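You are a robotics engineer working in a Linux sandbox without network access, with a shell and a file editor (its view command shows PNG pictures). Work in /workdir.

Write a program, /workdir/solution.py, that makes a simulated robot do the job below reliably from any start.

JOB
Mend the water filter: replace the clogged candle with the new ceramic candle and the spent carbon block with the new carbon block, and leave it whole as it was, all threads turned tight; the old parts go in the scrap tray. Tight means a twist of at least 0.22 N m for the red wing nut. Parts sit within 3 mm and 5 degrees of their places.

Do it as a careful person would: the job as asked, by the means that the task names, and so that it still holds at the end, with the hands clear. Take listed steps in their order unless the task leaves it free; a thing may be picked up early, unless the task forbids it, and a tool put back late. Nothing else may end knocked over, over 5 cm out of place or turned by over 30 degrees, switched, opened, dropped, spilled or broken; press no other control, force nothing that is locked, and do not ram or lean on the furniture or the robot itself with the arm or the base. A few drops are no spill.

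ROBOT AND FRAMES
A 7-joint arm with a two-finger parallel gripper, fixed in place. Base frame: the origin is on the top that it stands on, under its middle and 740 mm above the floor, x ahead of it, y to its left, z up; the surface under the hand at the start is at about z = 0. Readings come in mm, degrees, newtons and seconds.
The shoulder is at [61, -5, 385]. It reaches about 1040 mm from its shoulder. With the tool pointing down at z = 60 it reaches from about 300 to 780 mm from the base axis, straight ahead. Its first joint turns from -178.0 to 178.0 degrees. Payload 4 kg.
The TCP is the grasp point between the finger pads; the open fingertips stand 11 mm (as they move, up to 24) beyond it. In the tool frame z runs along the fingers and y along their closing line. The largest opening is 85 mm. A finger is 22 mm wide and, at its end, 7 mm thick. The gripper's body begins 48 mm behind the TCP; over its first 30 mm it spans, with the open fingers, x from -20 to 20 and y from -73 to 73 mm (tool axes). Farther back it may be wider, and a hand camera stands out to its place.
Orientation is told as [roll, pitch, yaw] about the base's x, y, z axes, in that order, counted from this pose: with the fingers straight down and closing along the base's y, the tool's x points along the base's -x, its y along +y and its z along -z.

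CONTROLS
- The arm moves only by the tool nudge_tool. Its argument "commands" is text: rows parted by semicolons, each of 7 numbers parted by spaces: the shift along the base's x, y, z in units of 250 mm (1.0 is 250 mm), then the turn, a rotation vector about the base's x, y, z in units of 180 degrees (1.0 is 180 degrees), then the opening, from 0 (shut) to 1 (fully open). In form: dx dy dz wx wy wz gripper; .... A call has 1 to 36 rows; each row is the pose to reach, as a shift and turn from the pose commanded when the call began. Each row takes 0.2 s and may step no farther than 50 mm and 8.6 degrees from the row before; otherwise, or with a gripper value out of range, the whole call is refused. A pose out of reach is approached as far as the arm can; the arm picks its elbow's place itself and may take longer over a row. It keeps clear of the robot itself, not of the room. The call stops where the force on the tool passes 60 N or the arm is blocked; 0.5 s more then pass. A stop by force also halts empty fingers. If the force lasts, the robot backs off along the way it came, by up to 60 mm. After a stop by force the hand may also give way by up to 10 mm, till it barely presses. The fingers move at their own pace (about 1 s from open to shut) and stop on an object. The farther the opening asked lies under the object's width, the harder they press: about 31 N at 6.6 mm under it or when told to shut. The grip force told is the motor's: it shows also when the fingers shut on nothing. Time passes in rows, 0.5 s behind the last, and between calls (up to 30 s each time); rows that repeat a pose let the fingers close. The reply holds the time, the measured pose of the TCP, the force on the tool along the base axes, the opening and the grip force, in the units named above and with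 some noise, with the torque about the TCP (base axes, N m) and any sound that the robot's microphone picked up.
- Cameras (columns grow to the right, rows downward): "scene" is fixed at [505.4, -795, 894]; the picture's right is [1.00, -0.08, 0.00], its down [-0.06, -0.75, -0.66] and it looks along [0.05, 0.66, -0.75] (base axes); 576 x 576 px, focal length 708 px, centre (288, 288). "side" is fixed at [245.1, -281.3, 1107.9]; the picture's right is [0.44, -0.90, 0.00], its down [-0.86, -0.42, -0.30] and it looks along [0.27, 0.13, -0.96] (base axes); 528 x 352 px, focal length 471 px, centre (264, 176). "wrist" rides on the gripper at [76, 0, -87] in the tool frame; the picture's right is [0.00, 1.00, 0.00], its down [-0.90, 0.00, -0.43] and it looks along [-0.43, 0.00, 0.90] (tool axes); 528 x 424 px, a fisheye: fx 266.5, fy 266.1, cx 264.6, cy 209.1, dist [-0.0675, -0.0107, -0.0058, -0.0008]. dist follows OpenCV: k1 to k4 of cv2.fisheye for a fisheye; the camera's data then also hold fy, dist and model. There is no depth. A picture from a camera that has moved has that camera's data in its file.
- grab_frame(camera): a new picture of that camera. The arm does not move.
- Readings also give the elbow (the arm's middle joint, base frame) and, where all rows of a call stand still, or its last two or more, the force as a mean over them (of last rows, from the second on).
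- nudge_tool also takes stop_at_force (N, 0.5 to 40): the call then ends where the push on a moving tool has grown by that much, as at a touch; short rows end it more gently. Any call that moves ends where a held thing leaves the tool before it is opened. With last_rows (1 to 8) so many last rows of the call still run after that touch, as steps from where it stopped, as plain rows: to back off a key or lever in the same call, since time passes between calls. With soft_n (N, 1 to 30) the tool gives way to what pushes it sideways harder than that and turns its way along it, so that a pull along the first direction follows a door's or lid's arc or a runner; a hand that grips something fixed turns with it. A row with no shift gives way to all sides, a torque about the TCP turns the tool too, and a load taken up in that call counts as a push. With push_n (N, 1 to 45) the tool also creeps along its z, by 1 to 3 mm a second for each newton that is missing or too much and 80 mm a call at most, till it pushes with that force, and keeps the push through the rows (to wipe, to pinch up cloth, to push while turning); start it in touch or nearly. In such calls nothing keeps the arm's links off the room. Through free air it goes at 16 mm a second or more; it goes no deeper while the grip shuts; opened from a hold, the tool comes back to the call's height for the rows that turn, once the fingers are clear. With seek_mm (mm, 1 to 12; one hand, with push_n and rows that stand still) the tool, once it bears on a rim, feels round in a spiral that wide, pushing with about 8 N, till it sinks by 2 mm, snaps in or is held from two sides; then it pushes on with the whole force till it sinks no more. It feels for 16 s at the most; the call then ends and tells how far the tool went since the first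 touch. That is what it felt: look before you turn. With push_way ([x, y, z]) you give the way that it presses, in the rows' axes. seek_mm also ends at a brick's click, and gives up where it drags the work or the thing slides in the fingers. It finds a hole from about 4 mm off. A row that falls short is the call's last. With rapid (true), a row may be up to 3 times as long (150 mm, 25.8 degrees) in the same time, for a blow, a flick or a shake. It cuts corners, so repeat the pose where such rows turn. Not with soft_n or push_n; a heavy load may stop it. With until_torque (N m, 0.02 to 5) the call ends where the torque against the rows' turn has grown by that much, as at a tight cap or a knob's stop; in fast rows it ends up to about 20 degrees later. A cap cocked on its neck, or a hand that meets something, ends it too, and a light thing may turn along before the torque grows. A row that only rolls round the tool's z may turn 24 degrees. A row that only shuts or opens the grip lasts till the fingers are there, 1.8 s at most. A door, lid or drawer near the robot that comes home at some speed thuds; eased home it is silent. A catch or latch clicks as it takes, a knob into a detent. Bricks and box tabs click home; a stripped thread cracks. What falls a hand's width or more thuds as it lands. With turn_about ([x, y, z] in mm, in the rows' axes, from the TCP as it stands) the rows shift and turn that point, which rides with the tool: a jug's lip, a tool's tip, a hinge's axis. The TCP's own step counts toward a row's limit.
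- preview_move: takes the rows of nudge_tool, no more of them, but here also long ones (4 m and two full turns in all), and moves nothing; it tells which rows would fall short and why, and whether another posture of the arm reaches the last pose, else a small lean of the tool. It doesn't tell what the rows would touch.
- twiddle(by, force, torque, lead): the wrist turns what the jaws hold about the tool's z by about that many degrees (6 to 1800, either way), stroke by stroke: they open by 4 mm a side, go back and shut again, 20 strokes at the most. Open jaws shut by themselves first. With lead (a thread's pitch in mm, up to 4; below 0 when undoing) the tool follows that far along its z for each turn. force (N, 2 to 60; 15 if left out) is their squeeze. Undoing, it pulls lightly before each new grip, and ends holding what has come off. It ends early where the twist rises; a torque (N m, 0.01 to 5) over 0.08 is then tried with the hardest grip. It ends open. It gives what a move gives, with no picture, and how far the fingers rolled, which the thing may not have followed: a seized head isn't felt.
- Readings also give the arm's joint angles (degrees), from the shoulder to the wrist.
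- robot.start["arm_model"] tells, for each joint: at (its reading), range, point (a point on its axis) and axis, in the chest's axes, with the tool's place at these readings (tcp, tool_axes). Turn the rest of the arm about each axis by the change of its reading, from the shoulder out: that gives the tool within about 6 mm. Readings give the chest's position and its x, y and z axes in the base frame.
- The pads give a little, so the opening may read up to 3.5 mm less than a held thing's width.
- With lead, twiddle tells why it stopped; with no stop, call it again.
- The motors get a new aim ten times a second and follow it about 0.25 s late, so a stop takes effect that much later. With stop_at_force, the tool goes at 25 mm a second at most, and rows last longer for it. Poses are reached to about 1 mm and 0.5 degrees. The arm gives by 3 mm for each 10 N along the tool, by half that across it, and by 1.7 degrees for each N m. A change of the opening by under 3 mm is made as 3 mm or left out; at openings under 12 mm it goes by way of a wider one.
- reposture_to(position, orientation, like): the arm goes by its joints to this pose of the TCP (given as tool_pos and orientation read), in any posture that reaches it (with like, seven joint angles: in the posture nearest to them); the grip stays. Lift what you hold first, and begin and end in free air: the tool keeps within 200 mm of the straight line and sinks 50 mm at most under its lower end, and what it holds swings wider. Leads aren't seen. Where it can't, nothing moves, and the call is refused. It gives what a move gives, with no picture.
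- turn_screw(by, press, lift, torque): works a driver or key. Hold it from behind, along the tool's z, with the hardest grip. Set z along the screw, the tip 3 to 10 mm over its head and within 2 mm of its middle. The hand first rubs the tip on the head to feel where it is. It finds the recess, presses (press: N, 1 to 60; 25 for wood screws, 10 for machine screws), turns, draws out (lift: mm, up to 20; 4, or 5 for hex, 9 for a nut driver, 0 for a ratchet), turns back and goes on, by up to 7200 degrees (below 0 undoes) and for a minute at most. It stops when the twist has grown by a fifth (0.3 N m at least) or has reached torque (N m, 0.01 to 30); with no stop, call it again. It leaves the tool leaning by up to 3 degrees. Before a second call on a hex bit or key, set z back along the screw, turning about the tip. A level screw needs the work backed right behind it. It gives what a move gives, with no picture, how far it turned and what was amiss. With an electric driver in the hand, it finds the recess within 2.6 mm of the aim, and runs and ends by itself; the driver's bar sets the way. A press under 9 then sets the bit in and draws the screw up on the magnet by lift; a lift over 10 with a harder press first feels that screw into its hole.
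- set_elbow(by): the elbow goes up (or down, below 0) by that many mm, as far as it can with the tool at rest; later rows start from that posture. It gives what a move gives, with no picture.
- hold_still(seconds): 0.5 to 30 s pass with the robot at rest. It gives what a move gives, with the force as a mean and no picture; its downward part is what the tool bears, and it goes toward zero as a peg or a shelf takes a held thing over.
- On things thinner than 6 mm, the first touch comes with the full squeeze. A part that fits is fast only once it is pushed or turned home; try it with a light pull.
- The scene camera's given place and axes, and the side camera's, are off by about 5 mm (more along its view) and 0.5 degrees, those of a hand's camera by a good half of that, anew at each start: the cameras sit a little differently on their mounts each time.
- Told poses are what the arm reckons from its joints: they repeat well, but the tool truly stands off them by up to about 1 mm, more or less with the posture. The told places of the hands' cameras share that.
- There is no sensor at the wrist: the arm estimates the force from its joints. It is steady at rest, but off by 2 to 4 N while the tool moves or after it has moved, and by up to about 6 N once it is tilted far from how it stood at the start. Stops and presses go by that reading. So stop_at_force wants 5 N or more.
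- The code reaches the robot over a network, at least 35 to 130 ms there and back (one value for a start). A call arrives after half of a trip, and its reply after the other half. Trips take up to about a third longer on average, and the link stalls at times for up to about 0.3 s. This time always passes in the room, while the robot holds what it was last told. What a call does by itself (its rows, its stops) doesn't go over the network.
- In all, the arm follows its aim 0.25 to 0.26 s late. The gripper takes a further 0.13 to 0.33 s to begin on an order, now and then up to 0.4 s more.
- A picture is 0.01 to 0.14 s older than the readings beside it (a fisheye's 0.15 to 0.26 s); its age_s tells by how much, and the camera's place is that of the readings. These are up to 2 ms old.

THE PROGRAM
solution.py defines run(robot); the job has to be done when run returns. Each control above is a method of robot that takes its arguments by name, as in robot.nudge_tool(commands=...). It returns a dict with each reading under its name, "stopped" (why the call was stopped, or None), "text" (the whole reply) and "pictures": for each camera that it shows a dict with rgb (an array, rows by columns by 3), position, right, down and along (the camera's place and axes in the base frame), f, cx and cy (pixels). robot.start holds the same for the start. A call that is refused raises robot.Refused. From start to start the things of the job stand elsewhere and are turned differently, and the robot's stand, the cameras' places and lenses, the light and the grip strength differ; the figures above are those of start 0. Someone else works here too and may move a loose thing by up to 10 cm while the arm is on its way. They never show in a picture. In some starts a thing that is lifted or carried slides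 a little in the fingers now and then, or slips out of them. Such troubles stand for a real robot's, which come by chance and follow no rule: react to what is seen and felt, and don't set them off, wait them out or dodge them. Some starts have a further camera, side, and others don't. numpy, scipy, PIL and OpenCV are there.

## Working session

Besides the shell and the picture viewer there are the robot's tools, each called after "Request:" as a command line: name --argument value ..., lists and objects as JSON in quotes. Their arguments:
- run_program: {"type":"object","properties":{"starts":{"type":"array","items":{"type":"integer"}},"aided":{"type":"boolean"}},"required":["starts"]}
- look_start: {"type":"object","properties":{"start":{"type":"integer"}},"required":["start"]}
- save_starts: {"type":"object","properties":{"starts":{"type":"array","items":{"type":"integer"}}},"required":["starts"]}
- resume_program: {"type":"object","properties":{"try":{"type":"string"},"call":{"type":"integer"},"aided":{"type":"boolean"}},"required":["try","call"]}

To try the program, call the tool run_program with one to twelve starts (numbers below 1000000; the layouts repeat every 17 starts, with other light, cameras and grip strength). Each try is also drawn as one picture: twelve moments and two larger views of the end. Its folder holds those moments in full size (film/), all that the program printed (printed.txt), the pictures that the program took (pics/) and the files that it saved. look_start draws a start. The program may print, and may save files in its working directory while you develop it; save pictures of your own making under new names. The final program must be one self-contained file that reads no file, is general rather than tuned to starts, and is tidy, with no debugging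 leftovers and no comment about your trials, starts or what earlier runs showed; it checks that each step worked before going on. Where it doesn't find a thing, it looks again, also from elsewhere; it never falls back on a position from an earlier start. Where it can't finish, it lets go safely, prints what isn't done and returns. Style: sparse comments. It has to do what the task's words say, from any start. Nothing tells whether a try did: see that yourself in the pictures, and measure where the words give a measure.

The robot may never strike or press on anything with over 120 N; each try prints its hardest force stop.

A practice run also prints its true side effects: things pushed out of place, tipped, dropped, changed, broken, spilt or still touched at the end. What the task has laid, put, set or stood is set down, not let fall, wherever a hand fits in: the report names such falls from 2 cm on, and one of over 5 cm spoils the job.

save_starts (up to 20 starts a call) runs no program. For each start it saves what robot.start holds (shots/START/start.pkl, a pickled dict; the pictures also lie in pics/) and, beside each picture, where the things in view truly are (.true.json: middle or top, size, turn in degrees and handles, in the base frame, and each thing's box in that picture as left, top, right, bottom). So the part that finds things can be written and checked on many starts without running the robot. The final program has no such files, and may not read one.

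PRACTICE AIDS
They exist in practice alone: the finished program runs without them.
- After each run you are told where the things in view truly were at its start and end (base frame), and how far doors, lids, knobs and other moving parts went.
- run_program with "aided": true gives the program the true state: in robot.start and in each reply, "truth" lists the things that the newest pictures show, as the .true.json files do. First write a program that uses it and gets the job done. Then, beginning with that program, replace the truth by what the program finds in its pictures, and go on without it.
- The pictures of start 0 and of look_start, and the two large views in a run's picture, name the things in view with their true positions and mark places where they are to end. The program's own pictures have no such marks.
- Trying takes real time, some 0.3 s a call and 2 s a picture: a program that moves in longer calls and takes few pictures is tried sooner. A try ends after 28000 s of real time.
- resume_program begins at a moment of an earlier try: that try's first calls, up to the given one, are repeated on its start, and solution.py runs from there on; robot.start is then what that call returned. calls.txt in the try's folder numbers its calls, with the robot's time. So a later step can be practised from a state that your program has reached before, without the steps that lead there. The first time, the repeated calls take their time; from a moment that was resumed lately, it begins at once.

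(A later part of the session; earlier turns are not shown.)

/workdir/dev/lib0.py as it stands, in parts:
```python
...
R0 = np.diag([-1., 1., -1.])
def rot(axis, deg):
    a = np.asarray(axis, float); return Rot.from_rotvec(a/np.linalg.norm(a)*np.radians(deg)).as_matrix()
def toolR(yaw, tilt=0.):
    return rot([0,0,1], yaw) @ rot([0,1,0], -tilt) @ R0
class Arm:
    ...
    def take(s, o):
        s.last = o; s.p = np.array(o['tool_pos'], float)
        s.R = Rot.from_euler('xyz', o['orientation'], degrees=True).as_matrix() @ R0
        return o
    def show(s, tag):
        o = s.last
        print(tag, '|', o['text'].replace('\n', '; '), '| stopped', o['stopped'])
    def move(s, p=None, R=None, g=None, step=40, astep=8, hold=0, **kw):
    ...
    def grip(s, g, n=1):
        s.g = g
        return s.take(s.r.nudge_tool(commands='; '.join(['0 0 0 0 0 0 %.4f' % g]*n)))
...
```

Request:
run_program --starts '[0]' --aided true

```text
start 0: the program ran to its end; ended at 24 s after 17 calls; force stops 0; side effects: none; picture: runs/002_start0/film.png
truly, at the start (base frame, mm): filter base middle [614.0, -102.0, 94.0], turned -56.0 degrees; new ceramic candle middle [274.0, -116.0, 55.0], turned 129.0 degrees; filter bell middle [572.0, -51.0, 98.0], turned -56.0 degrees; new carbon block middle [454.0, 81.0, 54.0], turned 12.0 degrees; filter bell middle [636.0, -145.0, 98.0], turned -56.0 degrees; clamp bar middle [604.0, -98.0, 163.0], turned -56.0 degrees; red wing nut middle [604.0, -98.0, 178.0], turned -56.0 degrees; clogged candle middle [572.0, -51.0, 85.0], turned -56.0 degrees; spent carbon block middle [636.0, -145.0, 84.0], turned -56.0 degrees; twin scrap top [757.0, -375.0, 4.0], turned -45.0 degrees; leaflet middle [535.0, 298.0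, 133.0], turned -48.0 degrees
truly, at the end (base frame, mm): filter base middle [614.0, -102.0, 94.0], turned -56.0 degrees; new ceramic candle middle [274.0, -116.0, 55.0], turned 129.0 degrees; filter bell middle [572.0, -51.0, 98.0], turned -56.0 degrees; new carbon block middle [454.0, 81.0, 54.0], turned 12.0 degrees; filter bell middle [636.0, -145.0, 98.0], turned -56.0 degrees; clamp bar middle [604.0, -98.0, 163.0], turned -56.0 degrees; red wing nut middle [604.0, -98.0, 178.0], turned -56.0 degrees; clogged candle middle [572.0, -51.0, 85.0], turned -56.0 degrees; spent carbon block middle [636.0, -145.0, 84.0], turned -56.0 degrees; twin scrap top [757.0, -375.0, 4.0], turned -45.0 degrees
st position: [0.1, -0.1, 384.8]; chest axes: [[1.0, 0.0, 0.0], [0.0, 1.0, 0.0], [0.0, 0.0, 1.0]] | stopped None
dict_keys(['stopped', 'text', 'taken', 'truth', 'pictures']) taken 5.962246656417847
leaf | clock: 8.4; tool_pos: [489.9, 122.1, 242.6]; orientation: [-0.1, -35.0, 42.2]; force: [-0.2, 2.8, 1.5]; moment: [-0.32, -0.12, -0.24]; finger_gap: 85.1; gripper_force: 0.2; joint angles: [23.2, 23.0, 29.1, 132.0, 88.4, -34.0, 126.6]; elbow: [216.0, 60.1, 771.0]; joints allow a turn about the tool's z of: [300.0, -40.0]; chest position: [0.1, -0.1, 384.8]; chest axes: [[1.0, 0.0, 0.0], [0.0, 1.0, 0.0], [0.0, 0.0, 1.0]] | stopped None
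dict_keys(['stopped', 'text', 'taken', 'truth', 'pictures']) taken 7.407050609588623
filter | clock: 14.5; tool_pos: [603.9, -97.6, 229.9]; orientation: [0.0, 0.0, 34.1]; force: [-0.4, 0.8, 0.8]; moment: [-0.04, -0.17, 0.1]; finger_gap: 85.1; gripper_force: 0.1; joint angles: [15.9, 49.4, 50.6, 79.6, 141.1, -69.1, 72.6]; elbow: [372.1, 81.2, 655.0]; joints allow a turn about the tool's z of: [260.0, -120.0]; chest position: [0.1, -0.1, 384.8]; chest axes: [[1.0, 0.0, 0.0], [0.0, 1.0, 0.0], [0.0, 0.0, 1.0]] | stopped None
filter | clock: 16.4; tool_pos: [637.4, -76.8, 216.2]; orientation: [0.0, 0.0, 34.0]; force: [0.2, 1.0, 1.2]; moment: [-0.19, 0.12, 0.01]; finger_gap: 85.1; gripper_force: 0.1; joint angles: [15.9, 53.4, 49.4, 72.9, 139.8, -71.1, 68.3]; elbow: [390.1, 86.0, 631.9]; joints allow a turn about the tool's z of: [260.0, -130.0]; chest position: [0.1, -0.1, 384.8]; chest axes: [[1.0, 0.0, 0.0], [0.0, 1.0, 0.0], [0.0, 0.0, 1.0]] | stopped None
filter | clock: 19.3; tool_pos: [546.1, -136.5, 189.5]; orientation: [0.1, -44.8, 34.0]; force: [0.3, 1.6, 1.0]; moment: [0.04, 0.07, -0.17]; finger_gap: 85.1; gripper_force: 0.0; joint angles: [-37.6, 41.6, 4.0, 115.8, 97.3, -45.9, 147.6]; elbow: [278.0, -174.8, 699.0]; joints allow a turn about the tool's z of: [320.0, -30.0]; chest position: [0.1, -0.1, 384.8]; chest axes: [[1.0, 0.0, 0.0], [0.0, 1.0, 0.0], [0.0, 0.0, 1.0]] | stopped None
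filter | clock: 20.6; tool_pos: [546.3, -137.1, 119.9]; orientation: [0.2, -60.3, 34.1]; force: [-1.1, 2.3, 1.0]; moment: [0.26, -0.11, -0.4]; finger_gap: 85.1; gripper_force: 0.1; joint angles: [-44.9, 61.3, 3.9, 114.7, 83.4, -63.1, 174.8]; elbow: [317.9, -264.1, 586.9]; joints allow a turn about the tool's z of: [350.0, 0.0]; chest position: [0.1, -0.1, 384.8]; chest axes: [[1.0, 0.0, 0.0], [0.0, 1.0, 0.0], [0.0, 0.0, 1.0]] | stopped None
```

```bash
cd /workdir/runs/002_start0 && ls -R . | head -60; head -c 1500 printed.txt; cat calls.txt | cut -c1-200
```

```text
.:
calls.txt
film
film.png
pics
printed.txt
solution.py

./film:
00_0s.png
01_0s.png
02_5s.png
03_5s.png
04_5s.png
05_12s.png
06_12s.png
07_19s.png
08_19s.png
09_19s.png
10_24s.png
11_24s.png

./pics:
000_scene.json
000_scene.png
000_side.json
000_side.png
000_wrist.json
000_wrist.png
004_wrist.json
004_wrist.png
006_wrist.json
006_wrist.png
008_wrist.json
008_wrist.png
012_wrist.json
012_wrist.png
014_wrist.json
014_wrist.png
017_wrist.json
017_wrist.png
019_wrist.json
019_wrist.png
/workdir/runs/002_start0 ['.link', 'solution.py', 'printed.txt', 'pics'] True
[{'name': 'filter base', 'centre': [614.0, -102.0, 94.0], 'size': [299.0, 123.0, 187.0], 'yaw': -56.0, 'tilt': 0, 'foot_top_z': [0.0, 187.0]}, {'name': 'new ceramic candle', 'centre': [274.0, -116.0, 55.0], 'size': [42.0, 40.0, 110.0], 'yaw': 129.0, 'tilt': 0, 'foot_top_z': [0.0, 110.0]}, {'name': 'filter bell', 'centre': [572.0, -51.0, 98.0], 'size': [60.0, 58.0, 135.0], 'yaw': -56.0, 'tilt': 0, 'foot_top_z': [30.0, 165.0]}, {'name': 'new carbon block', 'centre': [454.0, 81.0, 54.0], 'size': [42.0, 40.0, 107.0], 'yaw': 12.0, 'tilt': 0, 'foot_top_z': [0.0, 107.0]}, {'name': 'filter bell', 'centre': [636.0, -145.0, 98.0], 'size': [60.0, 58.0, 135.0],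 'yaw': -56.0, 'tilt': 0, 'foot_top_z': [30.0, 165.0]}, {'name': 'clamp bar', 'centre': [604.0, -98.0, 163.0], 'size': [152.0, 26.0, 12.0], 'yaw': -56.0, 'tilt': 0, 'foot_top_z': [157.0, 169.0]}, {'name': 'red wing nut', 'centre': [604.0, -98.0, 178.0], 'size': [41.0, 17.0, 18.0], 'yaw': -56.0, 'tilt': 0, 'foot_top_z': [169.0, 187.0]}, {'name': 'clogged candle', 'centre': [572.0, -51.0, 85.0], 'size': [42.0, 40.0, 110.0], 'yaw': -56.0, 'tilt': 0, 'foot_top_z': [30.0, 140.0]}, {'name': 'spent carbon block', 'centre': [636.0, -145.0, 84.0], 'size': [42.0, 40.0, 107.0], 'yaw': -56.0, 'tilt': 0, 'foot_top_z': [30.0, 137.0]}, {'name': 'twin scrap', 'top': [757.0, -375.0, 4.0], 'size': [194.0, 144.0], 'yaw': -45.0}, {'name': 'leaflet', 'centre': [535.0, 298.0, 1 1.7 s nudge_tool
2 5.0 s nudge_tool
3 5.1 s grab_frame
4 7.0 s nudge_tool
5 7.3 s grab_frame
6 8.4 s nudge_tool
7 8.5 s grab_frame
8 11.9 s nudge_tool
9 14.5 s nudge_tool
10 14.6 s grab_frame
11 16.4 s nudge_tool
12 16.4 s grab_frame
13 19.3 s nudge_tool
14 19.3 s grab_frame
15 20.6 s nudge_tool
16 20.7 s grab_frame
17 23.9 s nudge_tool
```

```bash
cd /workdir && cat > dev/mont.py <<'E'
import sys
from PIL import Image, ImageDraw
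import os
def mont(files, out, cols=2, sc=1.5, crop=None, rot=0):
    ims=[]
    for f in files:
        im=Image.open(f).convert('RGB')
        if crop: im=im.crop(crop)
        if rot: im=im.rotate(rot,expand=True)
        im=im.resize((int(im.width*sc),int(im.height*sc)),Image.LANCZOS)
        ImageDraw.Draw(im).text((3,3),'/'.join(f.split('/')[-3:]).replace('/pics',''),fill=(0,255,255))
        ims.append(im)
    w=max(i.width for i in ims); h=max(i.height for i in ims)
    W=Image.new('RGB',(w*cols,h*((len(ims)+cols-1)//cols)))
    for j,im in enumerate(ims): W.paste(im,((j%cols)*w,(j//cols)*h))
    W.save(out)
if __name__=='__main__':
    import argparse
    p=argparse.ArgumentParser(); p.add_argument('files',nargs='+'); p.add_argument('-o',default='/tmp/m.png'); p.add_argument('-c',type=int,default=2); p.add_argument('-s',type=float,default=1.5); p.add_argument('--crop',type=int,nargs=4); p.add_argument('-r',type=int,default=0)
    a=p.parse_args(); mont(a.files,a.o,a.c,a.s,a.crop,a.r)
E
cd runs/002_start0/pics; python3 /workdir/dev/mont.py 004_wrist.png 006_wrist.png 008_wrist.png -r 180 -s 1.7 -o /tmp/a.png;  python3 /workdir/dev/mont.py 01?_wrist.png -r 180 -s 1.7 -o /tmp/b.png; sed -n 3,5p ../printed.txt
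```

```text
dict_keys(['stopped', 'text', 'clock', 'tool_pos', 'orientation', 'force', 'moment', 'finger_gap', 'gripper_force', 'joint angles', 'elbow', "joints allow a turn about the tool's z of", 'chest position', 'chest axes', 'truth', 'pictures']) dict_keys([]) 1.130791187286377
m | clock: 1.7; tool_pos: [399.2, 99.5, 340.4]; orientation: [0.1, -0.1, -0.1]; force: [0.7, -0.3, 0.7]; moment: [0.22, 0.2, -0.1]; finger_gap: 85.1; gripper_force: 0.0; joint angles: [-9.5, 12.7, -30.8, 107.0, 7.3, 62.1, 155.8]; elbow: [147.1, -21.0, 796.1]; joints allow a turn about the tool's z of: [340.0, -20.0]; chest position: [0.1, -0.1, 384.8]; chest axes: [[1.0, 0.0, 0.0], [0.0, 1.0, 0.0], [0.0, 0.0, 1.0]] | stopped None
leaf | clock: 5.0; tool_pos: [357.4, 272.2, 243.2]; orientation: [0.1, -34.9, 42.2]; force: [0.3, 2.3, 1.5]; moment: [-0.02, 0.13, -0.09]; finger_gap: 85.1; gripper_force: 0.2; joint angles: [67.6, 16.5, 31.1, 144.1, 35.5, -16.7, 144.5]; elbow: [113.0, 110.8, 787.1]; joints allow a turn about the tool's z of: [360.0, -70.0]; chest position: [0.1, -0.1, 384.8]; chest axes: [[1.0, 0.0, 0.0], [0.0, 1.0, 0.0], [0.0, 0.0, 1.0]] | stopped None
```

View /tmp/a.png

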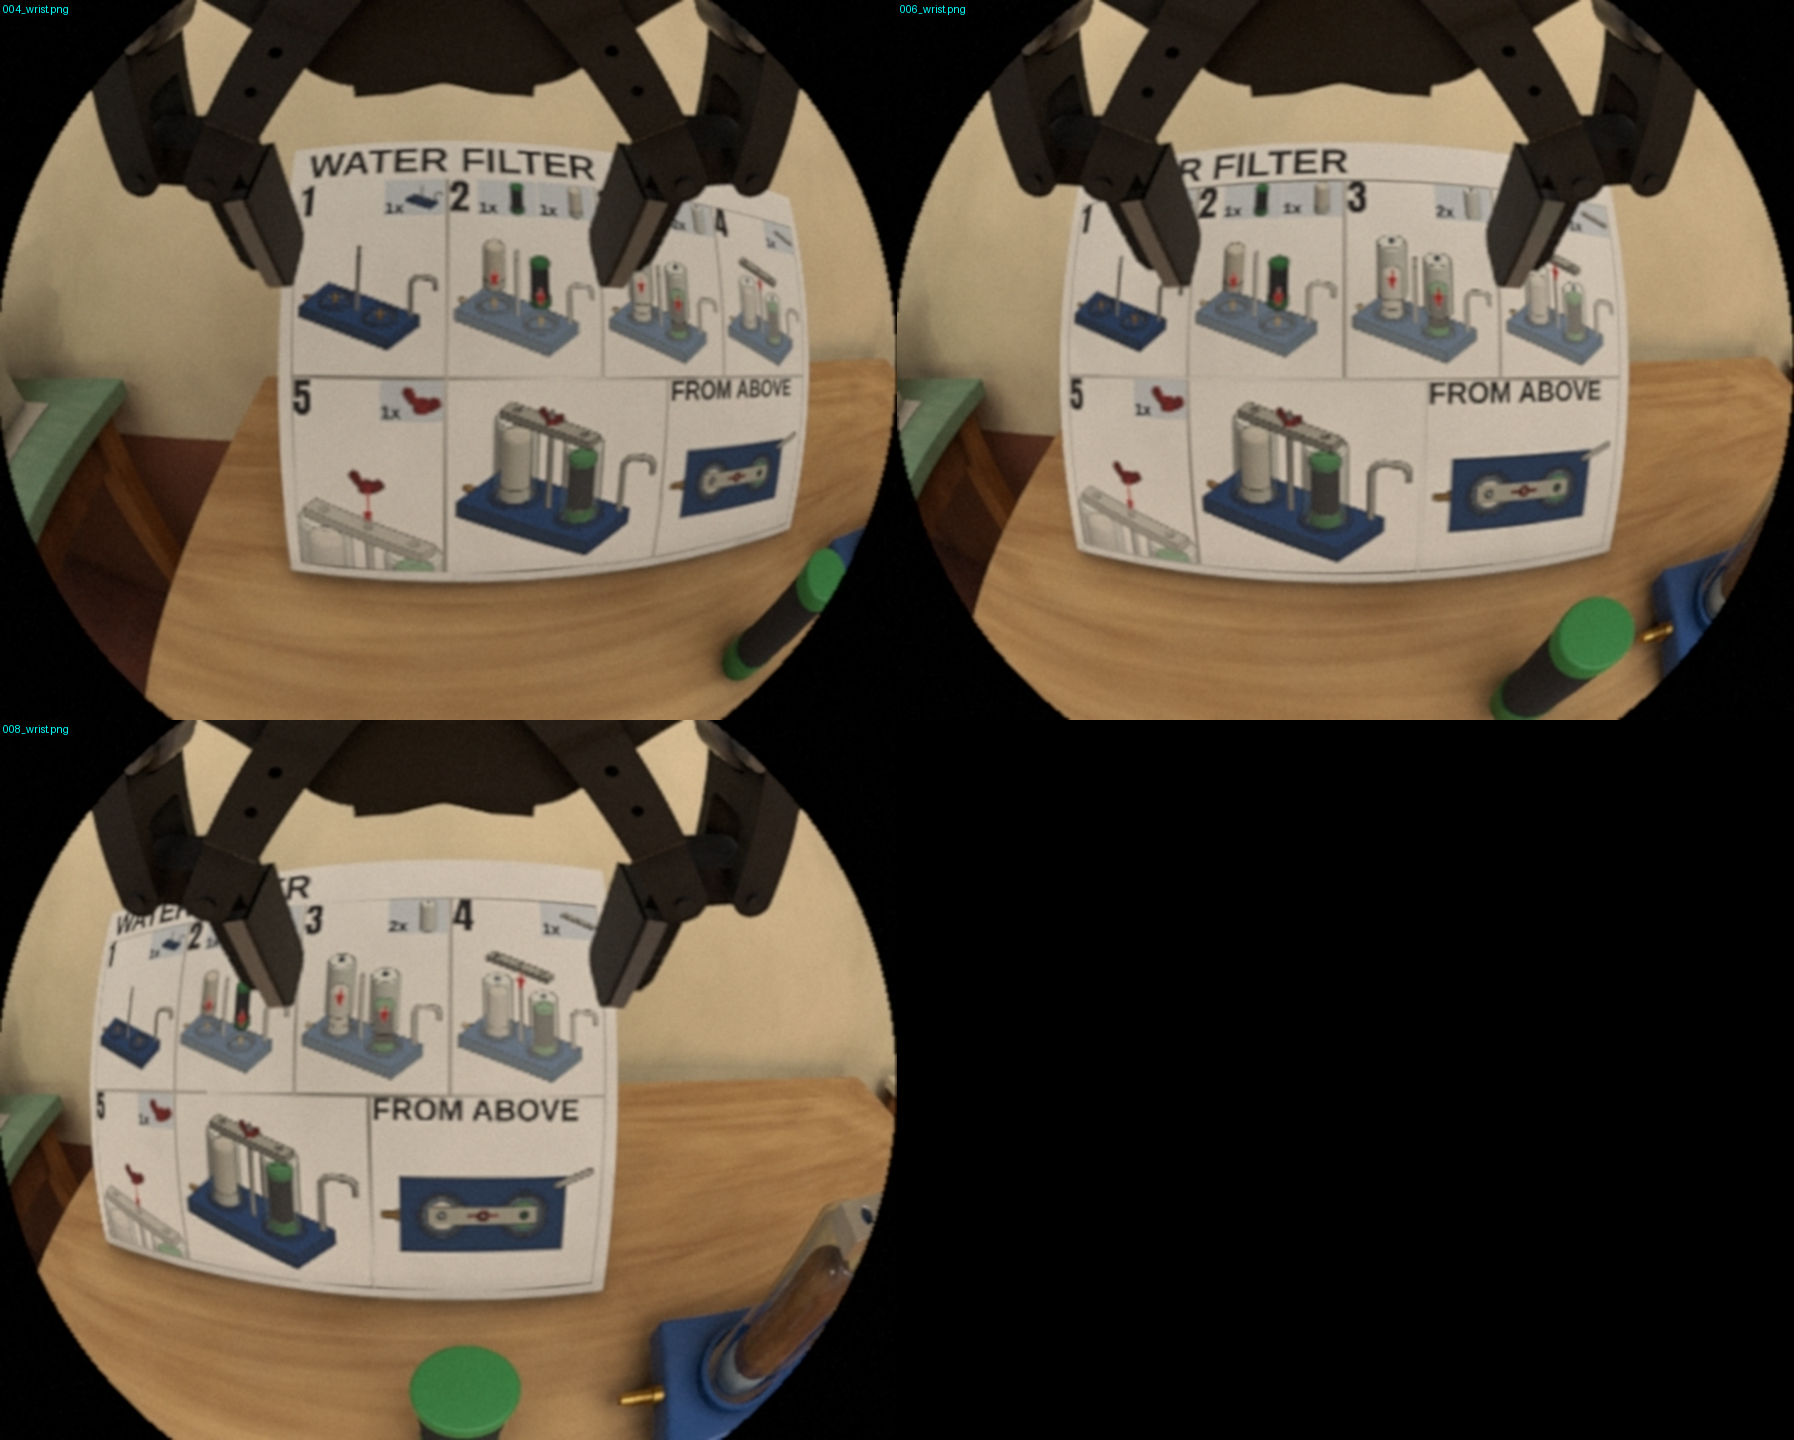

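View /tmp/b.png

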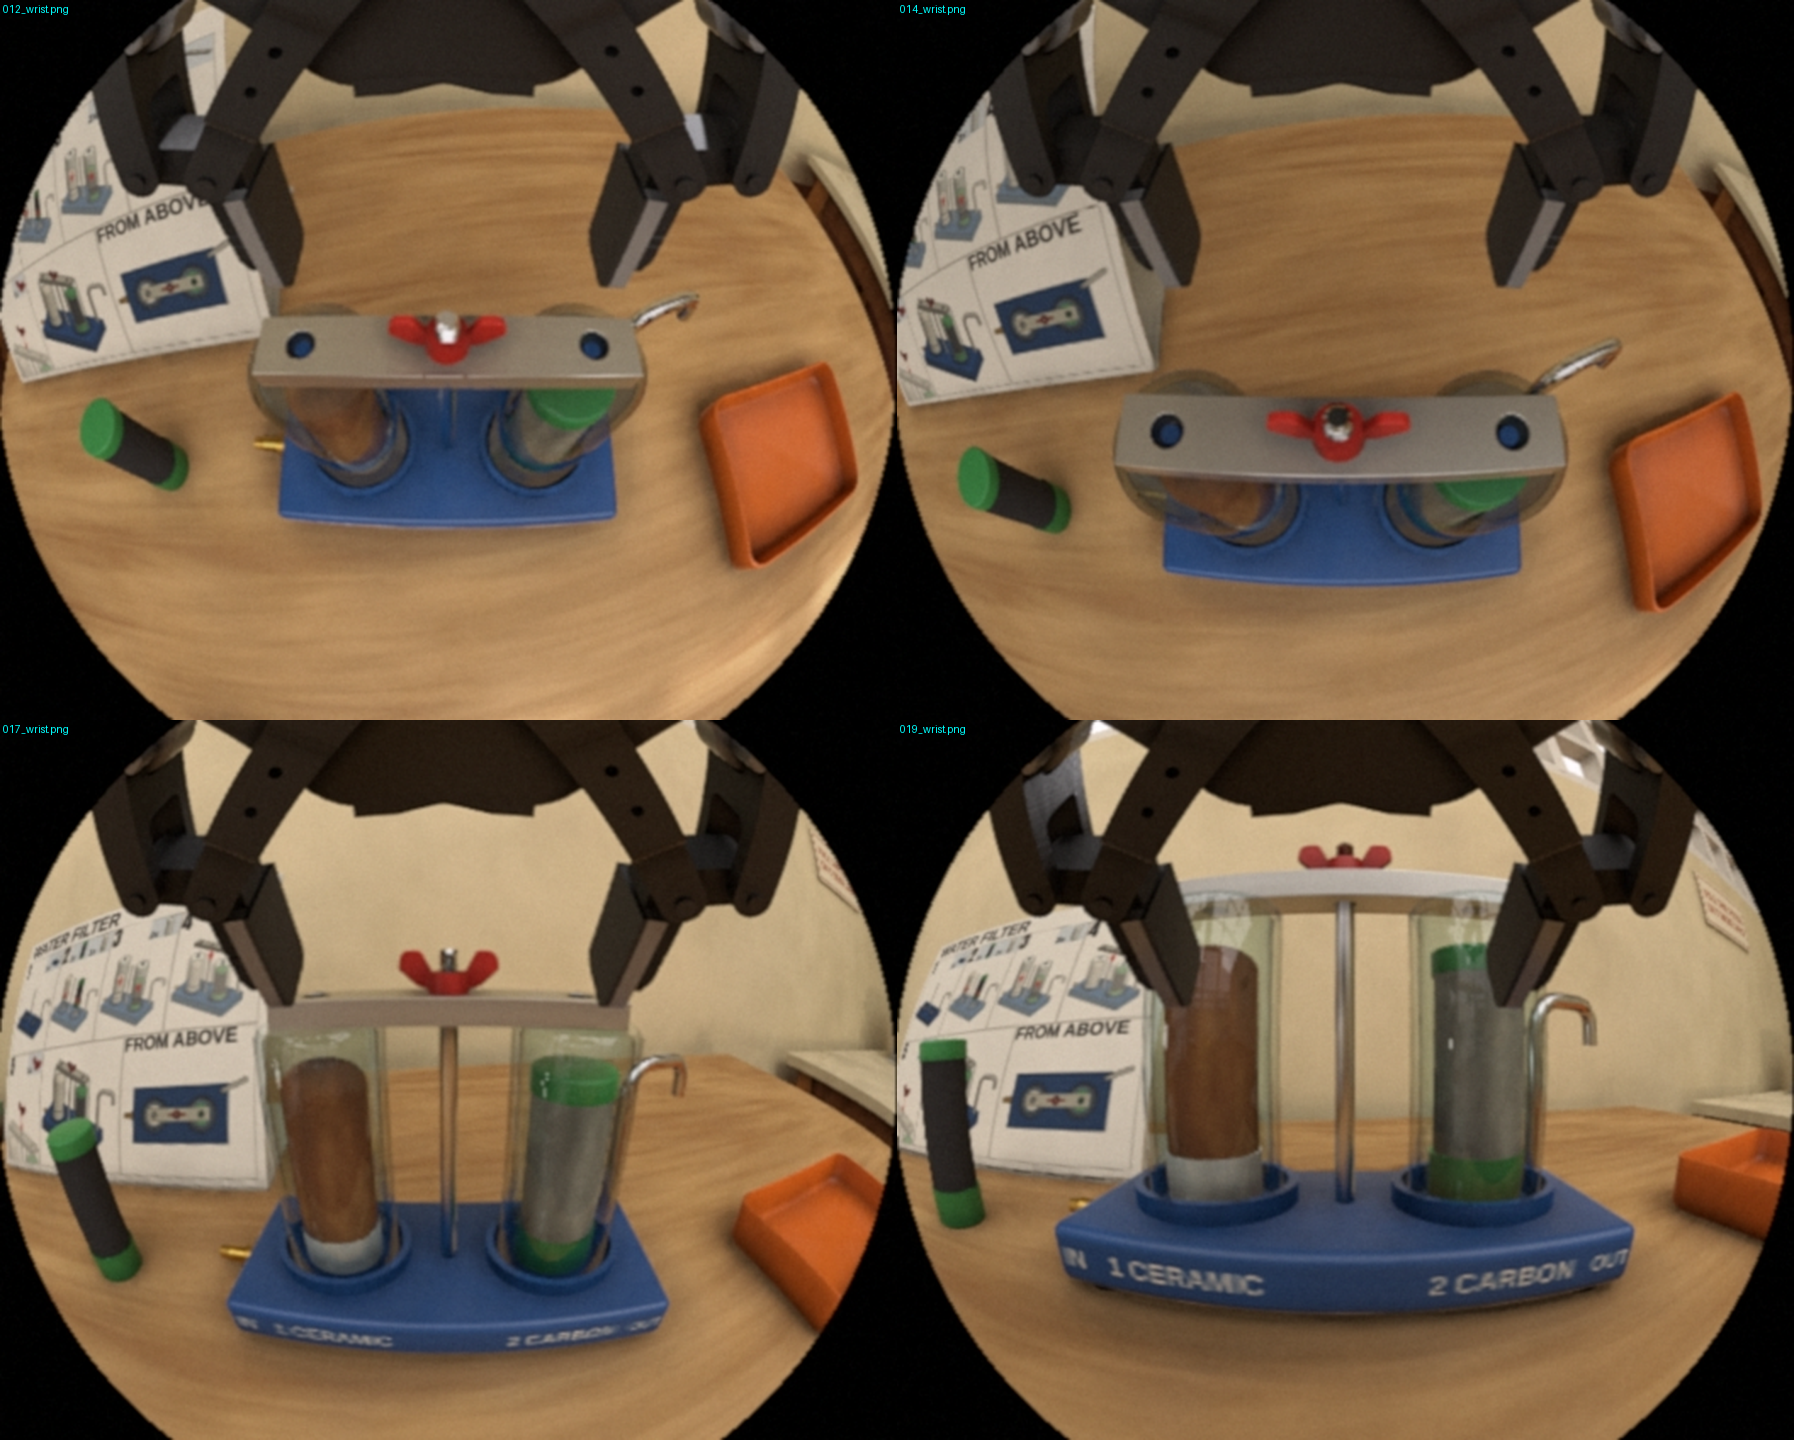

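```bash
cd /workdir && cat >> dev/lib0.py <<'E'
def short(o):
    ks = ['clock','tool_pos','orientation','force','moment','finger_gap','gripper_force']
    ex = [l for l in o['text'].split('\n') if l.split(':')[0] not in ks+['elbow','chest position','chest axes',"joints allow a turn about the tool's z of",'joint angles']]
    return ' '.join(str(o.get(k)).replace(' ','') for k in ks) + ' j7=%s' % o['joint angles'][6] + ' ' + '; '.join(ex) + (' STOP:%s' % o['stopped'] if o['stopped'] else '')
Arm.show = lambda s, tag: print(tag, '|', short(s.last))
def tr(robot, *names, cam='scene'):
    o = robot.grab_frame(camera=cam)
    for t in o['truth']:
        if any(n in t['name'] for n in names): print('   T', t['name'], t.get('centre'), t.get('yaw'), t.get('tilt'), t.get('foot_top_z'), {k:v for k,v in t.items() if k not in ('name','centre','yaw','tilt','foot_top_z','size')})
    return o
E
cat > dev/e2.py <<'E'
def run(robot):
    a = Arm(robot)
    a.move([450, -200, 300], toolR(0))
    for w in (85, 70, 58, 40, 26, 17, 0):
        a.move([450, -200, 35], toolR(0), g=w/85, hold=4)
        a.move([450, -200, 5], step=2, stop_at_force=5); a.show('touch %d' % w)
        a.move(a.p + [0,0,20])
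    a.move([450, -200, 260], g=1)
    c = np.array([604., -98, 0])
    a.move(c + [0,0,230], toolR(34), g=60/85)
    a.move(c + [0,0,193]); a.show('at nut')
    a.grip(0); a.show('grip'); tr(robot, 'nut', cam='wrist')
    a.take(robot.twiddle(by=-360, lead=-1.25, force=30)); a.show('tw'); tr(robot, 'nut', 'base', cam='wrist')
    a.take(robot.twiddle(by=-360, lead=-1.25, force=30)); a.show('tw'); tr(robot, 'nut', 'base', cam='wrist')
E
cat dev/lib0.py dev/e2.py > solution.py
```

```text
(no output)
```

Request:
run_program --starts '[0]' --aided true

```text
start 0: the program ran to its end; ended at 52 s after 31 calls; force stops 0; side effects: twin base is still touched; picture: runs/003_start0/film.png
truly, at the start (base frame, mm): filter base middle [614.0, -102.0, 94.0], turned -56.0 degrees; new ceramic candle middle [274.0, -116.0, 55.0], turned 129.0 degrees; filter bell middle [572.0, -51.0, 98.0], turned -56.0 degrees; new carbon block middle [454.0, 81.0, 54.0], turned 12.0 degrees; filter bell middle [636.0, -145.0, 98.0], turned -56.0 degrees; clamp bar middle [604.0, -98.0, 163.0], turned -56.0 degrees; red wing nut middle [604.0, -98.0, 178.0], turned -56.0 degrees; clogged candle middle [572.0, -51.0, 85.0], turned -56.0 degrees; spent carbon block middle [636.0, -145.0, 84.0], turned -56.0 degrees; twin scrap top [757.0, -375.0, 4.0], turned -45.0 degrees; leaflet middle [535.0, 298.0, 133.0], turned -48.0 degrees
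truly, at the end (base frame, mm): filter base middle [614.0, -102.0, 94.0], turned -56.0 degrees; new ceramic candle middle [274.0, -116.0, 55.0], turned 129.0 degrees; filter bell middle [572.0, -51.0, 98.0], turned -56.0 degrees; new carbon block middle [454.0, 81.0, 54.0], turned 12.0 degrees; filter bell middle [636.0, -145.0, 98.0], turned -56.0 degrees; clamp bar middle [604.0, -98.0, 163.0], turned -56.0 degrees; red wing nut middle [604.0, -98.0, 178.0], turned -56.0 degrees; clogged candle middle [572.0, -51.0, 85.0], turned -56.0 degrees; spent carbon block middle [636.0, -145.0, 84.0], turned -56.0 degrees; twin scrap top [757.0, -375.0, 4.0], turned -45.0 degrees; scrap tray middle [757.0, -375.0, 18.0], turned -45.0 degrees; leaflet middle [535.0, 298.0, 133.0], turned -48.0 degrees
0.1 j7=148.8 stopped in row 9: the force on the tool changed by as much as was asked; the commanded pose now lies on the row's line, as far along as the tool got STOP:stopped in row 9: the force on the tool changed by as much as was asked; the commanded pose now lies on the row's line, as far along as the tool got
touch 17 | 34.9 [451.1,-199.6,24.1] [0.0,0.1,0.2] [-1.0,-0.8,4.2] [0.16,-0.22,0.04] 17.2 0.0 j7=149.3 stopped in row 7: the force on the tool changed by as much as was asked; the commanded pose now lies on the row's line, as far along as the tool got STOP:stopped in row 7: the force on the tool changed by as much as was asked; the commanded pose now lies on the row's line, as far along as the tool got
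touch 0 | 39.4 [450.9,-200.4,23.8] [0.0,0.1,0.2] [-0.3,-0.3,3.0] [0.09,-0.01,0.01] 0.0 22.5 j7=149.5 stopped in row 8: the force on the tool changed by as much as was asked; the commanded pose now lies on the row's line, as far along as the tool got STOP:stopped in row 8: the force on the tool changed by as much as was asked; the commanded pose now lies on the row's line, as far along as the tool got
at nut | 45.3 [603.2,-99.9,204.3] [-0.1,0.4,33.4] [1.1,1.8,1.9] [-0.26,0.02,0.11] 60.5 0.1 j7=175.4 out of reach, approached as far as the arm can: row 1 (row 1: joint 7 at its end (1 is at the shoulder); short by 11.0 mm and 1.0 degrees)
grip | 47.1 [603.5,-99.6,211.0] [0.3,0.0,33.2] [0.2,0.2,0.5] [-0.12,-0.21,0.07] 0.0 19.8 j7=175.5 mean force: [-0.44, 1.69, 4.65]; stopped in row 1: the held thing left the tool; the commanded pose is now the measured one STOP:stopped in row 1: the held thing left the tool; the commanded pose is now the measured one
   T red wing nut [604.0, -98.0, 178.0] -56.0 0 [169.0, 187.0] {}
tw | 49.3 [603.5,-99.5,211.0] [0.3,0.0,33.2] [0.2,0.2,0.6] [-0.11,-0.22,0.06] 0.0 19.7 j7=175.4 mean force: [0.23, 0.18, 0.65]; fingers rolled: 0.0; strokes: 0; stopped: the jaws are shut, and hold nothing STOP:the jaws are shut, and hold nothing
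   T filter base [614.0, -102.0, 94.0] -56.0 0 [0.0, 187.0] {}
   T red wing nut [604.0, -98.0, 178.0] -56.0 0 [169.0, 187.0] {}
tw | 51.5 [603.5,-99.5,211.0] [0.3,0.0,33.2] [0.8,0.5,0.7] [-0.16,-0.13,0.04] 0.0 19.7 j7=175.3 mean force: [0.85, 0.58, 0.78]; fingers rolled: 0.0; strokes: 0; stopped: the jaws are shut, and hold nothing STOP:the jaws are shut, and hold nothing
   T filter base [614.0, -102.0, 94.0] -56.0 0 [0.0, 187.0] {}
   T red wing nut [604.0, -98.0, 178.0] -56.0 0 [169.0, 187.0] {}
```

```bash
cd /workdir && cut -c1-110 runs/003_start0/printed.txt | head -7
```

```text
touch 85 | 10.6 [450.5,-199.8,10.8] [0.0,0.0,-0.1] [0.9,0.5,1.3] [0.08,0.03,0.08] 85.1 0.5 j7=147.0 stopped in
touch 70 | 15.8 [450.4,-200.0,17.5] [0.0,-0.1,-0.1] [-1.0,0.9,2.0] [0.05,-0.31,0.15] 70.4 0.1 j7=147.7 stopped
touch 58 | 21.0 [450.8,-199.7,19.4] [0.0,0.2,0.3] [-1.3,1.5,0.7] [0.0,-0.44,-0.02] 58.3 0.2 j7=148.7 stopped i
touch 40 | 25.7 [450.5,-199.3,22.5] [0.0,0.2,0.3] [0.4,1.7,1.8] [-0.17,0.03,-0.1] 40.5 0.2 j7=148.9 stopped in
touch 26 | 30.4 [449.9,-199.8,23.9] [0.4,-0.4,-0.3] [0.6,2.3,1.0] [-0.18,0.13,0.07] 26.4 0.1 j7=148.8 stopped 
touch 17 | 34.9 [451.1,-199.6,24.1] [0.0,0.1,0.2] [-1.0,-0.8,4.2] [0.16,-0.22,0.04] 17.2 0.0 j7=149.3 stopped 
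touch 0 | 39.4 [450.9,-200.4,23.8] [0.0,0.1,0.2] [-0.3,-0.3,3.0] [0.09,-0.01,0.01] 0.0 22.5 j7=149.5 stopped i
```

Request:
save_starts --starts '[17,18,19,20,21,22,23,24,25,26,27,28,29,30,31,32,33,41,58,44]'

```text
shots/17: start.pkl, pics/000_scene.true.json, pics/000_wrist.true.json, pics/000_side.true.json
shots/18: start.pkl, pics/000_scene.true.json, pics/000_wrist.true.json, pics/000_side.true.json
shots/19: start.pkl, pics/000_scene.true.json, pics/000_wrist.true.json, pics/000_side.true.json
shots/20: start.pkl, pics/000_scene.true.json, pics/000_wrist.true.json, pics/000_side.true.json
shots/21: start.pkl, pics/000_scene.true.json, pics/000_wrist.true.json, pics/000_side.true.json
shots/22: start.pkl, pics/000_scene.true.json, pics/000_wrist.true.json, pics/000_side.true.json
shots/23: start.pkl, pics/000_scene.true.json, pics/000_wrist.true.json, pics/000_side.true.json
shots/24: start.pkl, pics/000_scene.true.json, pics/000_wrist.true.json, pics/000_side.true.json
shots/25: start.pkl, pics/000_scene.true.json, pics/000_wrist.true.json, pics/000_side.true.json
shots/26: start.pkl, pics/000_scene.true.json, pics/000_wrist.true.json, pics/000_side.true.json
shots/27: start.pkl, pics/000_scene.true.json, pics/000_wrist.true.json, pics/000_side.true.json
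shots/28: start.pkl, pics/000_scene.true.json, pics/000_wrist.true.json, pics/000_side.true.json
shots/29: start.pkl, pics/000_scene.true.json, pics/000_wrist.true.json, pics/000_side.true.json
shots/30: start.pkl, pics/000_scene.true.json, pics/000_wrist.true.json, pics/000_side.true.json
shots/31: start.pkl, pics/000_scene.true.json, pics/000_wrist.true.json, pics/000_side.true.json
shots/32: start.pkl, pics/000_scene.true.json, pics/000_wrist.true.json, pics/000_side.true.json
shots/33: start.pkl, pics/000_scene.true.json, pics/000_wrist.true.json, pics/000_side.true.json
shots/41: start.pkl, pics/000_scene.true.json, pics/000_wrist.true.json, pics/000_side.true.json
shots/58: start.pkl, pics/000_scene.true.json, pics/000_wrist.true.json, pics/000_side.true.json
shots/44: start.pkl, pics/000_scene.true.json, pics/000_wrist.true.json, pics/000_side.true.json
```

```bash
cd /workdir && python3 - <<'E'
import pickle, json, numpy as np, glob
for i in sorted(int(p.split('/')[1]) for p in glob.glob('shots/*')):
    s=pickle.load(open(f'shots/{i}/start.pkl','rb'))
    m=s['arm_model']
    t=json.load(open(f'shots/{i}/pics/000_scene.true.json'))['things']
    c=[(x['centre'],x['tilt']) for x in t if 'new cer' in x['name']]
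    w=s['pictures']['wrist']
    print(i, i%17, s['tool_pos'], s['orientation'][2], s['joint angles'], m['point'][0], s['chest position'][2], list(s['pictures'])[2:], c, w['f'], w['cx'], w['cy'])
E
```

```text
0 0 [480.6, 254.2, 341.5] -0.1 [13.4, 30.8, -28.9, 81.3, 15.1, 71.7, 136.3] [60.0, 0.0, -128.3] 384.8 ['side'] [([274.0, -116.0, 55.0], 0)] 266.5 264.6 209.1
1 1 [460.2, -1.8, 421.6] 0.0 [127.7, -46.8, 76.9, 90.7, 46.0, 98.9, 132.8] [60.0, 0.0, -128.3] 384.8 ['side'] [([224.0, 13.0, 55.0], 0)] 266.5 264.6 209.1
2 2 [181.6, -422.6, 407.9] -0.1 [-72.1, 18.3, 2.9, 84.0, -1.0, 77.7, -105.0] [60.0, 0.0, -128.3] 384.8 ['side'] [([294.0, -97.0, 55.0], 0)] 266.5 264.6 209.1
3 3 [426.5, -171.3, 395.3] 0.1 [3.3, 15.5, 37.4, 93.1, -9.7, 74.7, -144.3] [60.0, 0.0, -128.3] 384.9 ['side'] [([442.0, -192.0, 55.0], 0)] 266.5 264.6 209.1
4 4 [311.2, -322.0, 383.7] 0.0 [-46.9, 15.0, 7.0, 93.1, -1.9, 72.0, -125.8] [60.0, 0.0, -128.3] 384.8 ['side'] [([596.0, 40.0, 55.0], 0)] 266.5 264.6 209.1
5 5 [419.2, -322.4, 365.2] 0.0 [-37.0, 25.5, 7.8, 81.3, -3.5, 73.5, -135.0] [60.0, 0.0, -128.3] 384.8 ['side'] [([534.0, 108.0, 55.0], 0)] 266.5 264.6 209.1
6 6 [428.6, -166.5, 439.4] 0.0 [11.6, 15.5, 48.4, 86.8, -11.6, 82.9, -142.9] [60.0, 0.0, -128.3] 384.8 ['side'] [([296.0, 157.0, 55.0], 0)] 266.5 264.6 209.1
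7 7 [321.5, -405.1, 376.1] 0.0 [-47.7, 25.1, 14.9, 80.2, -6.4, 75.4, -117.1] [60.0, 0.0, -128.3] 384.7 ['side'] [([190.0, -108.0, 20.0], 90)] 266.5 264.6 209.1
8 8 [427.2, -170.7, 392.1] 0.1 [3.5, 15.7, 37.6, 93.5, -9.8, 74.1, -144.2] [60.0, 0.0, -128.3] 385.0 ['side'] [([349.0, -36.0, 55.0], 0)] 266.5 264.6 209.1
9 9 [448.2, 101.5, 356.5] 0.0 [-17.6, 21.0, -44.0, 96.6, 15.5, 68.7, 149.8] [60.0, 0.0, -128.3] 384.9 ['side'] [([464.0, 34.0, 55.0], 0)] 266.5 264.6 209.1
10 10 [306.4, -342.6, 439.4] 0.0 [-51.6, 15.1, 3.9, 82.6, -1.0, 82.3, -124.5] [60.0, 0.0, -128.3] 384.9 ['side'] [([782.0, -567.0, 55.0], 0)] 266.5 264.6 209.1
11 11 [167.3, -428.3, 361.6] 0.0 [-73.3, 20.3, 4.0, 89.9, -1.5, 69.9, -102.5] [60.0, 0.0, -128.3] 384.7 ['side'] [([413.0, 46.0, 55.0], 0)] 266.5 264.6 209.1
12 12 [464.6, -289.5, 411.3] 0.0 [-18.2, 27.4, 29.7, 72.2, -13.3, 83.7, -133.4] [60.0, 0.0, -128.3] 384.8 ['side'] [([248.0, 8.0, 55.0], 0)] 266.5 264.6 209.1
13 13 [253.9, -384.1, 429.4] 0.0 [-59.3, 16.4, 5.6, 82.7, -1.5, 81.0, -115.1] [60.0, 0.0, -128.3] 384.7 ['side'] [([154.0, 56.0, 55.0], 0)] 266.5 264.6 209.1
14 14 [310.0, -302.6, 420.1] 0.0 [-46.7, 11.6, 4.9, 90.8, -1.0, 77.7, -128.3] [60.0, 0.0, -128.3] 384.6 ['side'] [([446.0, 30.0, 55.0], 0)] 266.5 264.6 209.1
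15 15 [-60.3, -430.0, 370.6] 0.1 [-103.3, 20.6, 3.5, 87.7, -1.3, 71.8, -72.8] [60.0, 0.0, -128.3] 384.7 ['side'] [([252.0, -144.0, 55.0], 0)] 266.5 264.6 209.1
16 16 [92.6, 415.2, 382.5] -0.1 [82.7, 16.3, -3.4, 91.6, 1.0, 72.0, 93.6] [60.0, 0.0, -128.3] 385.0 ['side'] [([135.0, 294.0, 55.0], 0)] 266.5 264.6 209.1
17 0 [511.7, 181.7, 368.8] 0.0 [-1.8, 31.4, -39.9, 78.6, 20.1, 77.1, 141.6] [60.0, 0.0, -128.3] 384.7 ['side'] [([274.0, -116.0, 55.0], 0)] 266.5 264.6 209.1
18 1 [459.6, -27.1, 441.0] -0.1 [123.5, -43.3, 78.7, 87.8, 43.0, 99.2, 139.8] [60.0, 0.0, -128.3] 384.7 ['side'] [([224.0, 13.0, 55.0], 0)] 266.5 264.6 209.1
19 2 [459.6, 15.1, 384.2] 0.0 [128.2, -41.7, 86.9, 96.1, 41.7, 87.4, 135.4] [60.0, 0.0, -128.3] 384.7 ['side'] [([294.0, -97.0, 55.0], 0)] 266.5 264.6 209.1
20 3 [496.7, 209.4, 369.5] 0.0 [5.6, 29.2, -32.6, 79.3, 15.8, 76.0, 141.3] [60.0, 0.0, -128.3] 384.8 ['side'] [([442.0, -192.0, 55.0], 0)] 266.5 264.6 209.1
21 4 [454.7, 66.0, 438.1] 0.0 [-34.2, 23.2, -64.4, 85.1, 20.9, 84.8, 149.7] [60.0, 0.0, -128.3] 384.8 ['side'] [([596.0, 40.0, 55.0], 0)] 266.5 264.6 209.1
22 5 [327.4, -322.2, 418.2] 0.4 [-48.1, 15.1, 3.1, 86.5, -0.8, 78.3, -128.3] [60.0, 0.0, -128.3] 384.9 ['side'] [([534.0, 108.0, 55.0], 0)] 266.5 264.6 209.1
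23 6 [459.8, -15.1, 438.1] -0.1 [125.2, -43.4, 79.0, 88.2, 43.0, 98.8, 137.9] [60.0, 0.0, -128.3] 384.9 ['side'] [([296.0, 157.0, 55.0], 0)] 266.5 264.6 209.1
24 7 [255.6, -368.0, 435.2] 0.1 [-59.1, 14.5, 4.2, 84.2, -1.1, 81.4, -116.6] [60.0, 0.0, -128.3] 384.9 ['side'] [([190.0, -108.0, 20.0], 90)] 266.5 264.6 209.1
25 8 [542.9, 21.9, 350.2] 0.0 [-27.7, 35.9, -52.9, 81.4, 28.6, 76.8, 153.7] [60.0, 0.0, -128.3] 384.7 ['side'] [([349.0, -36.0, 55.0], 0)] 266.5 264.6 209.1
26 9 [421.1, 45.1, 444.4] 0.2 [-49.2, 30.7, -90.3, 90.0, 30.7, 90.1, 139.1] [60.0, 0.0, -128.3] 384.8 ['side'] [([464.0, 34.0, 55.0], 0)] 266.5 264.6 209.1
27 10 [338.8, -365.4, 367.9] -0.1 [-50.9, 22.3, 2.7, 85.7, -1.1, 72.0, -126.3] [60.0, 0.0, -128.3] 384.9 ['side'] [([782.0, -567.0, 55.0], 0)] 266.5 264.6 209.1
28 11 [159.0, -431.2, 382.2] -0.1 [-73.9, 19.5, 4.6, 87.0, -1.5, 73.5, -101.3] [60.0, 0.0, -128.3] 384.7 ['side'] [([413.0, 46.0, 55.0], 0)] 266.5 264.6 209.1
29 12 [487.1, -130.0, 416.3] 0.0 [16.1, 23.3, 50.3, 82.6, -17.8, 82.4, -145.8] [60.0, 0.0, -128.3] 384.7 ['side'] [([248.0, 8.0, 55.0], 0)] 266.5 264.6 209.1
30 13 [403.7, -219.9, 414.8] 0.0 [-11.7, 14.4, 27.6, 89.4, -6.8, 77.8, -140.0] [60.0, 0.0, -128.3] 384.8 ['side'] [([154.0, 56.0, 55.0], 0)] 266.5 264.6 209.1
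31 14 [389.1, -189.9, 434.6] 0.1 [-10.6, 9.7, 23.8, 91.1, -4.0, 80.0, -145.2] [60.0, 0.0, -128.3] 384.6 ['side'] [([446.0, 30.0, 55.0], 0)] 266.5 264.6 209.1
32 15 [47.1, -457.0, 380.1] 0.1 [-89.3, 21.6, 3.6, 84.4, -1.4, 74.1, -86.8] [60.0, 0.0, -128.3] 384.7 ['side'] [([252.0, -144.0, 55.0], 0)] 266.5 264.6 209.1
33 16 [412.2, 189.8, 413.9] -0.1 [-5.0, 18.0, -45.0, 89.2, 13.0, 78.2, 138.6] [60.0, 0.0, -128.3] 385.0 ['side'] [([135.0, 294.0, 55.0], 0)] 266.5 264.6 209.1
41 7 [417.6, -152.7, 434.7] 0.1 [20.0, 14.4, 56.3, 90.4, -12.1, 81.7, -142.7] [60.0, 0.0, -128.3] 384.8 ['side'] [([190.0, -108.0, 20.0], 90)] 266.5 264.6 209.1
44 10 [438.3, -321.2, 372.0] 0.0 [-31.3, 27.2, 14.8, 77.7, -6.8, 75.9, -133.8] [60.0, 0.0, -128.3] 384.7 ['side'] [([782.0, -567.0, 55.0], 0)] 266.5 264.6 209.1
58 7 [197.6, -468.4, 380.1] 0.0 [-58.9, 26.3, 23.7, 78.7, -10.6, 77.0, -97.1] [60.0, 0.0, -128.3] 384.7 ['side'] [([190.0, -108.0, 20.0], 90)] 266.5 264.6 209.1
```

```bash
cd /workdir && cat >> dev/lib0.py <<'E'
SH = np.array([60., 0., 385.]); L1, L2, L3 = 420.8, 314.4, 309.5
def wrap(a): return (a + 180.) % 360. - 180.
def joints_for(p, R):
    w = np.asarray(p, float) - R[:, 2]*L3 - SH
    q1 = np.degrees(np.arctan2(w[1], w[0])); r = np.hypot(w[0], w[1]); d = np.linalg.norm(w)
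    c = (d*d - L1*L1 - L2*L2)/(2*L1*L2)
    if abs(c) > 1: return None
    q4 = np.arccos(c)
    q2 = np.arctan2(r, w[2]) - np.arctan2(L2*np.sin(q4), L1 + L2*np.cos(q4))
    F = rot([0,0,1], q1) @ rot([0,1,0], np.degrees(q2+q4))
    M = F.T @ R
    a = np.degrees(np.arctan2(M[1,2], M[0,2])); b = np.degrees(np.arccos(np.clip(M[2,2],-1,1)))
    if abs(a) > 90: a, b = wrap(a+180), -b
    N = (rot([0,0,1], a) @ rot([0,1,0], b)).T @ M
    c = np.degrees(np.arctan2(N[1,0], N[0,0]))
    return np.array([q1, np.degrees(q2), 0, np.degrees(q4), -a, b, wrap(180 - c)])
def euler(R): return Rot.from_matrix(R @ R0.T).as_euler('xyz', degrees=True)
def repost(s, p, R):
    q = joints_for(p, R)
    return s.take(s.r.reposture_to(position=[float(v) for v in p], orientation=[float(v) for v in euler(R)], like=[float(v) for v in q]))
Arm.repost = repost
E
python3 - <<'E'
import sys,pickle; sys.path.insert(0,'/workdir/dev')
from lib0 import *
for i in (2,4,10,11,15,16,22):
    s=pickle.load(open(f'/workdir/shots/{i}/start.pkl','rb'))
    print(s['joint angles'], joints_for(s['tool_pos'], toolR(s['orientation'][2])).round(1))
E
```

```text
[-72.1, 18.3, 2.9, 84.0, -1.0, 77.7, -105.0] [ -73.9   18.4    0.    83.9   -0.    77.7 -106.2]
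[-46.9, 15.0, 7.0, 93.1, -1.9, 72.0, -125.8] [ -52.    15.1    0.    93.1   -0.    71.8 -128. ]
[-51.6, 15.1, 3.9, 82.6, -1.0, 82.3, -124.5] [ -54.3   15.2    0.    82.5   -0.    82.3 -125.7]
[-73.3, 20.3, 4.0, 89.9, -1.5, 69.9, -102.5] [ -75.9   20.4    0.    89.8   -0.    69.8 -104.1]
[-103.3, 20.6, 3.5, 87.7, -1.3, 71.8, -72.8] [-105.6   20.6    0.    87.7   -0.    71.7  -74.3]
[82.7, 16.3, -3.4, 91.6, 1.0, 72.0, 93.6] [85.5 16.2  0.  91.8 -0.  72.  94.4]
[-48.1, 15.1, 3.1, 86.5, -0.8, 78.3, -128.3] [ -50.3   15.3    0.    86.4   -0.    78.4 -129.3]
```

```bash
cd /workdir && python3 - <<'E'
s=open('dev/lib0.py').read()
s=s.replace("return rot([0,0,1], yaw) @ rot([0,1,0], -tilt) @ R0","return rot([0,0,1], yaw) @ rot([0,1,0], -tilt) @ np.diag([1.,-1,-1])")
s=s.replace("' j7=%s' % o['joint angles'][6]","' j=%s' % [round(v) for v in o['joint angles']]")
s=s.replace("+ (' STOP:%s' % o['stopped'] if o['stopped'] else '')","+ (' STOP' if o['stopped'] else '')")
open('dev/lib0.py','w').write(s)
E
cat > dev/e2.py <<'E'
def run(robot):
    a = Arm(robot)
    a.move(a.p+[0,0,50])
    a.repost([450, -100, 350], toolR(0)); a.show('rep')
    c = np.array([604., -98, 0])
    a.move(c + [0,0,230], toolR(34), g=60/85)
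    a.move(c + [0,0,193]); a.show('at nut')
    a.grip(0); a.show('grip'); tr(robot, 'nut', cam='wrist')
    a.take(robot.twiddle(by=-360, lead=-1.25, force=30)); a.show('tw'); tr(robot, 'nut', 'base', cam='wrist')
    a.take(robot.twiddle(by=-360, lead=-1.25, force=30)); a.show('tw'); tr(robot, 'nut', 'base', cam='wrist')
E
cat dev/lib0.py dev/e2.py > solution.py
```

```text
(no output)
```

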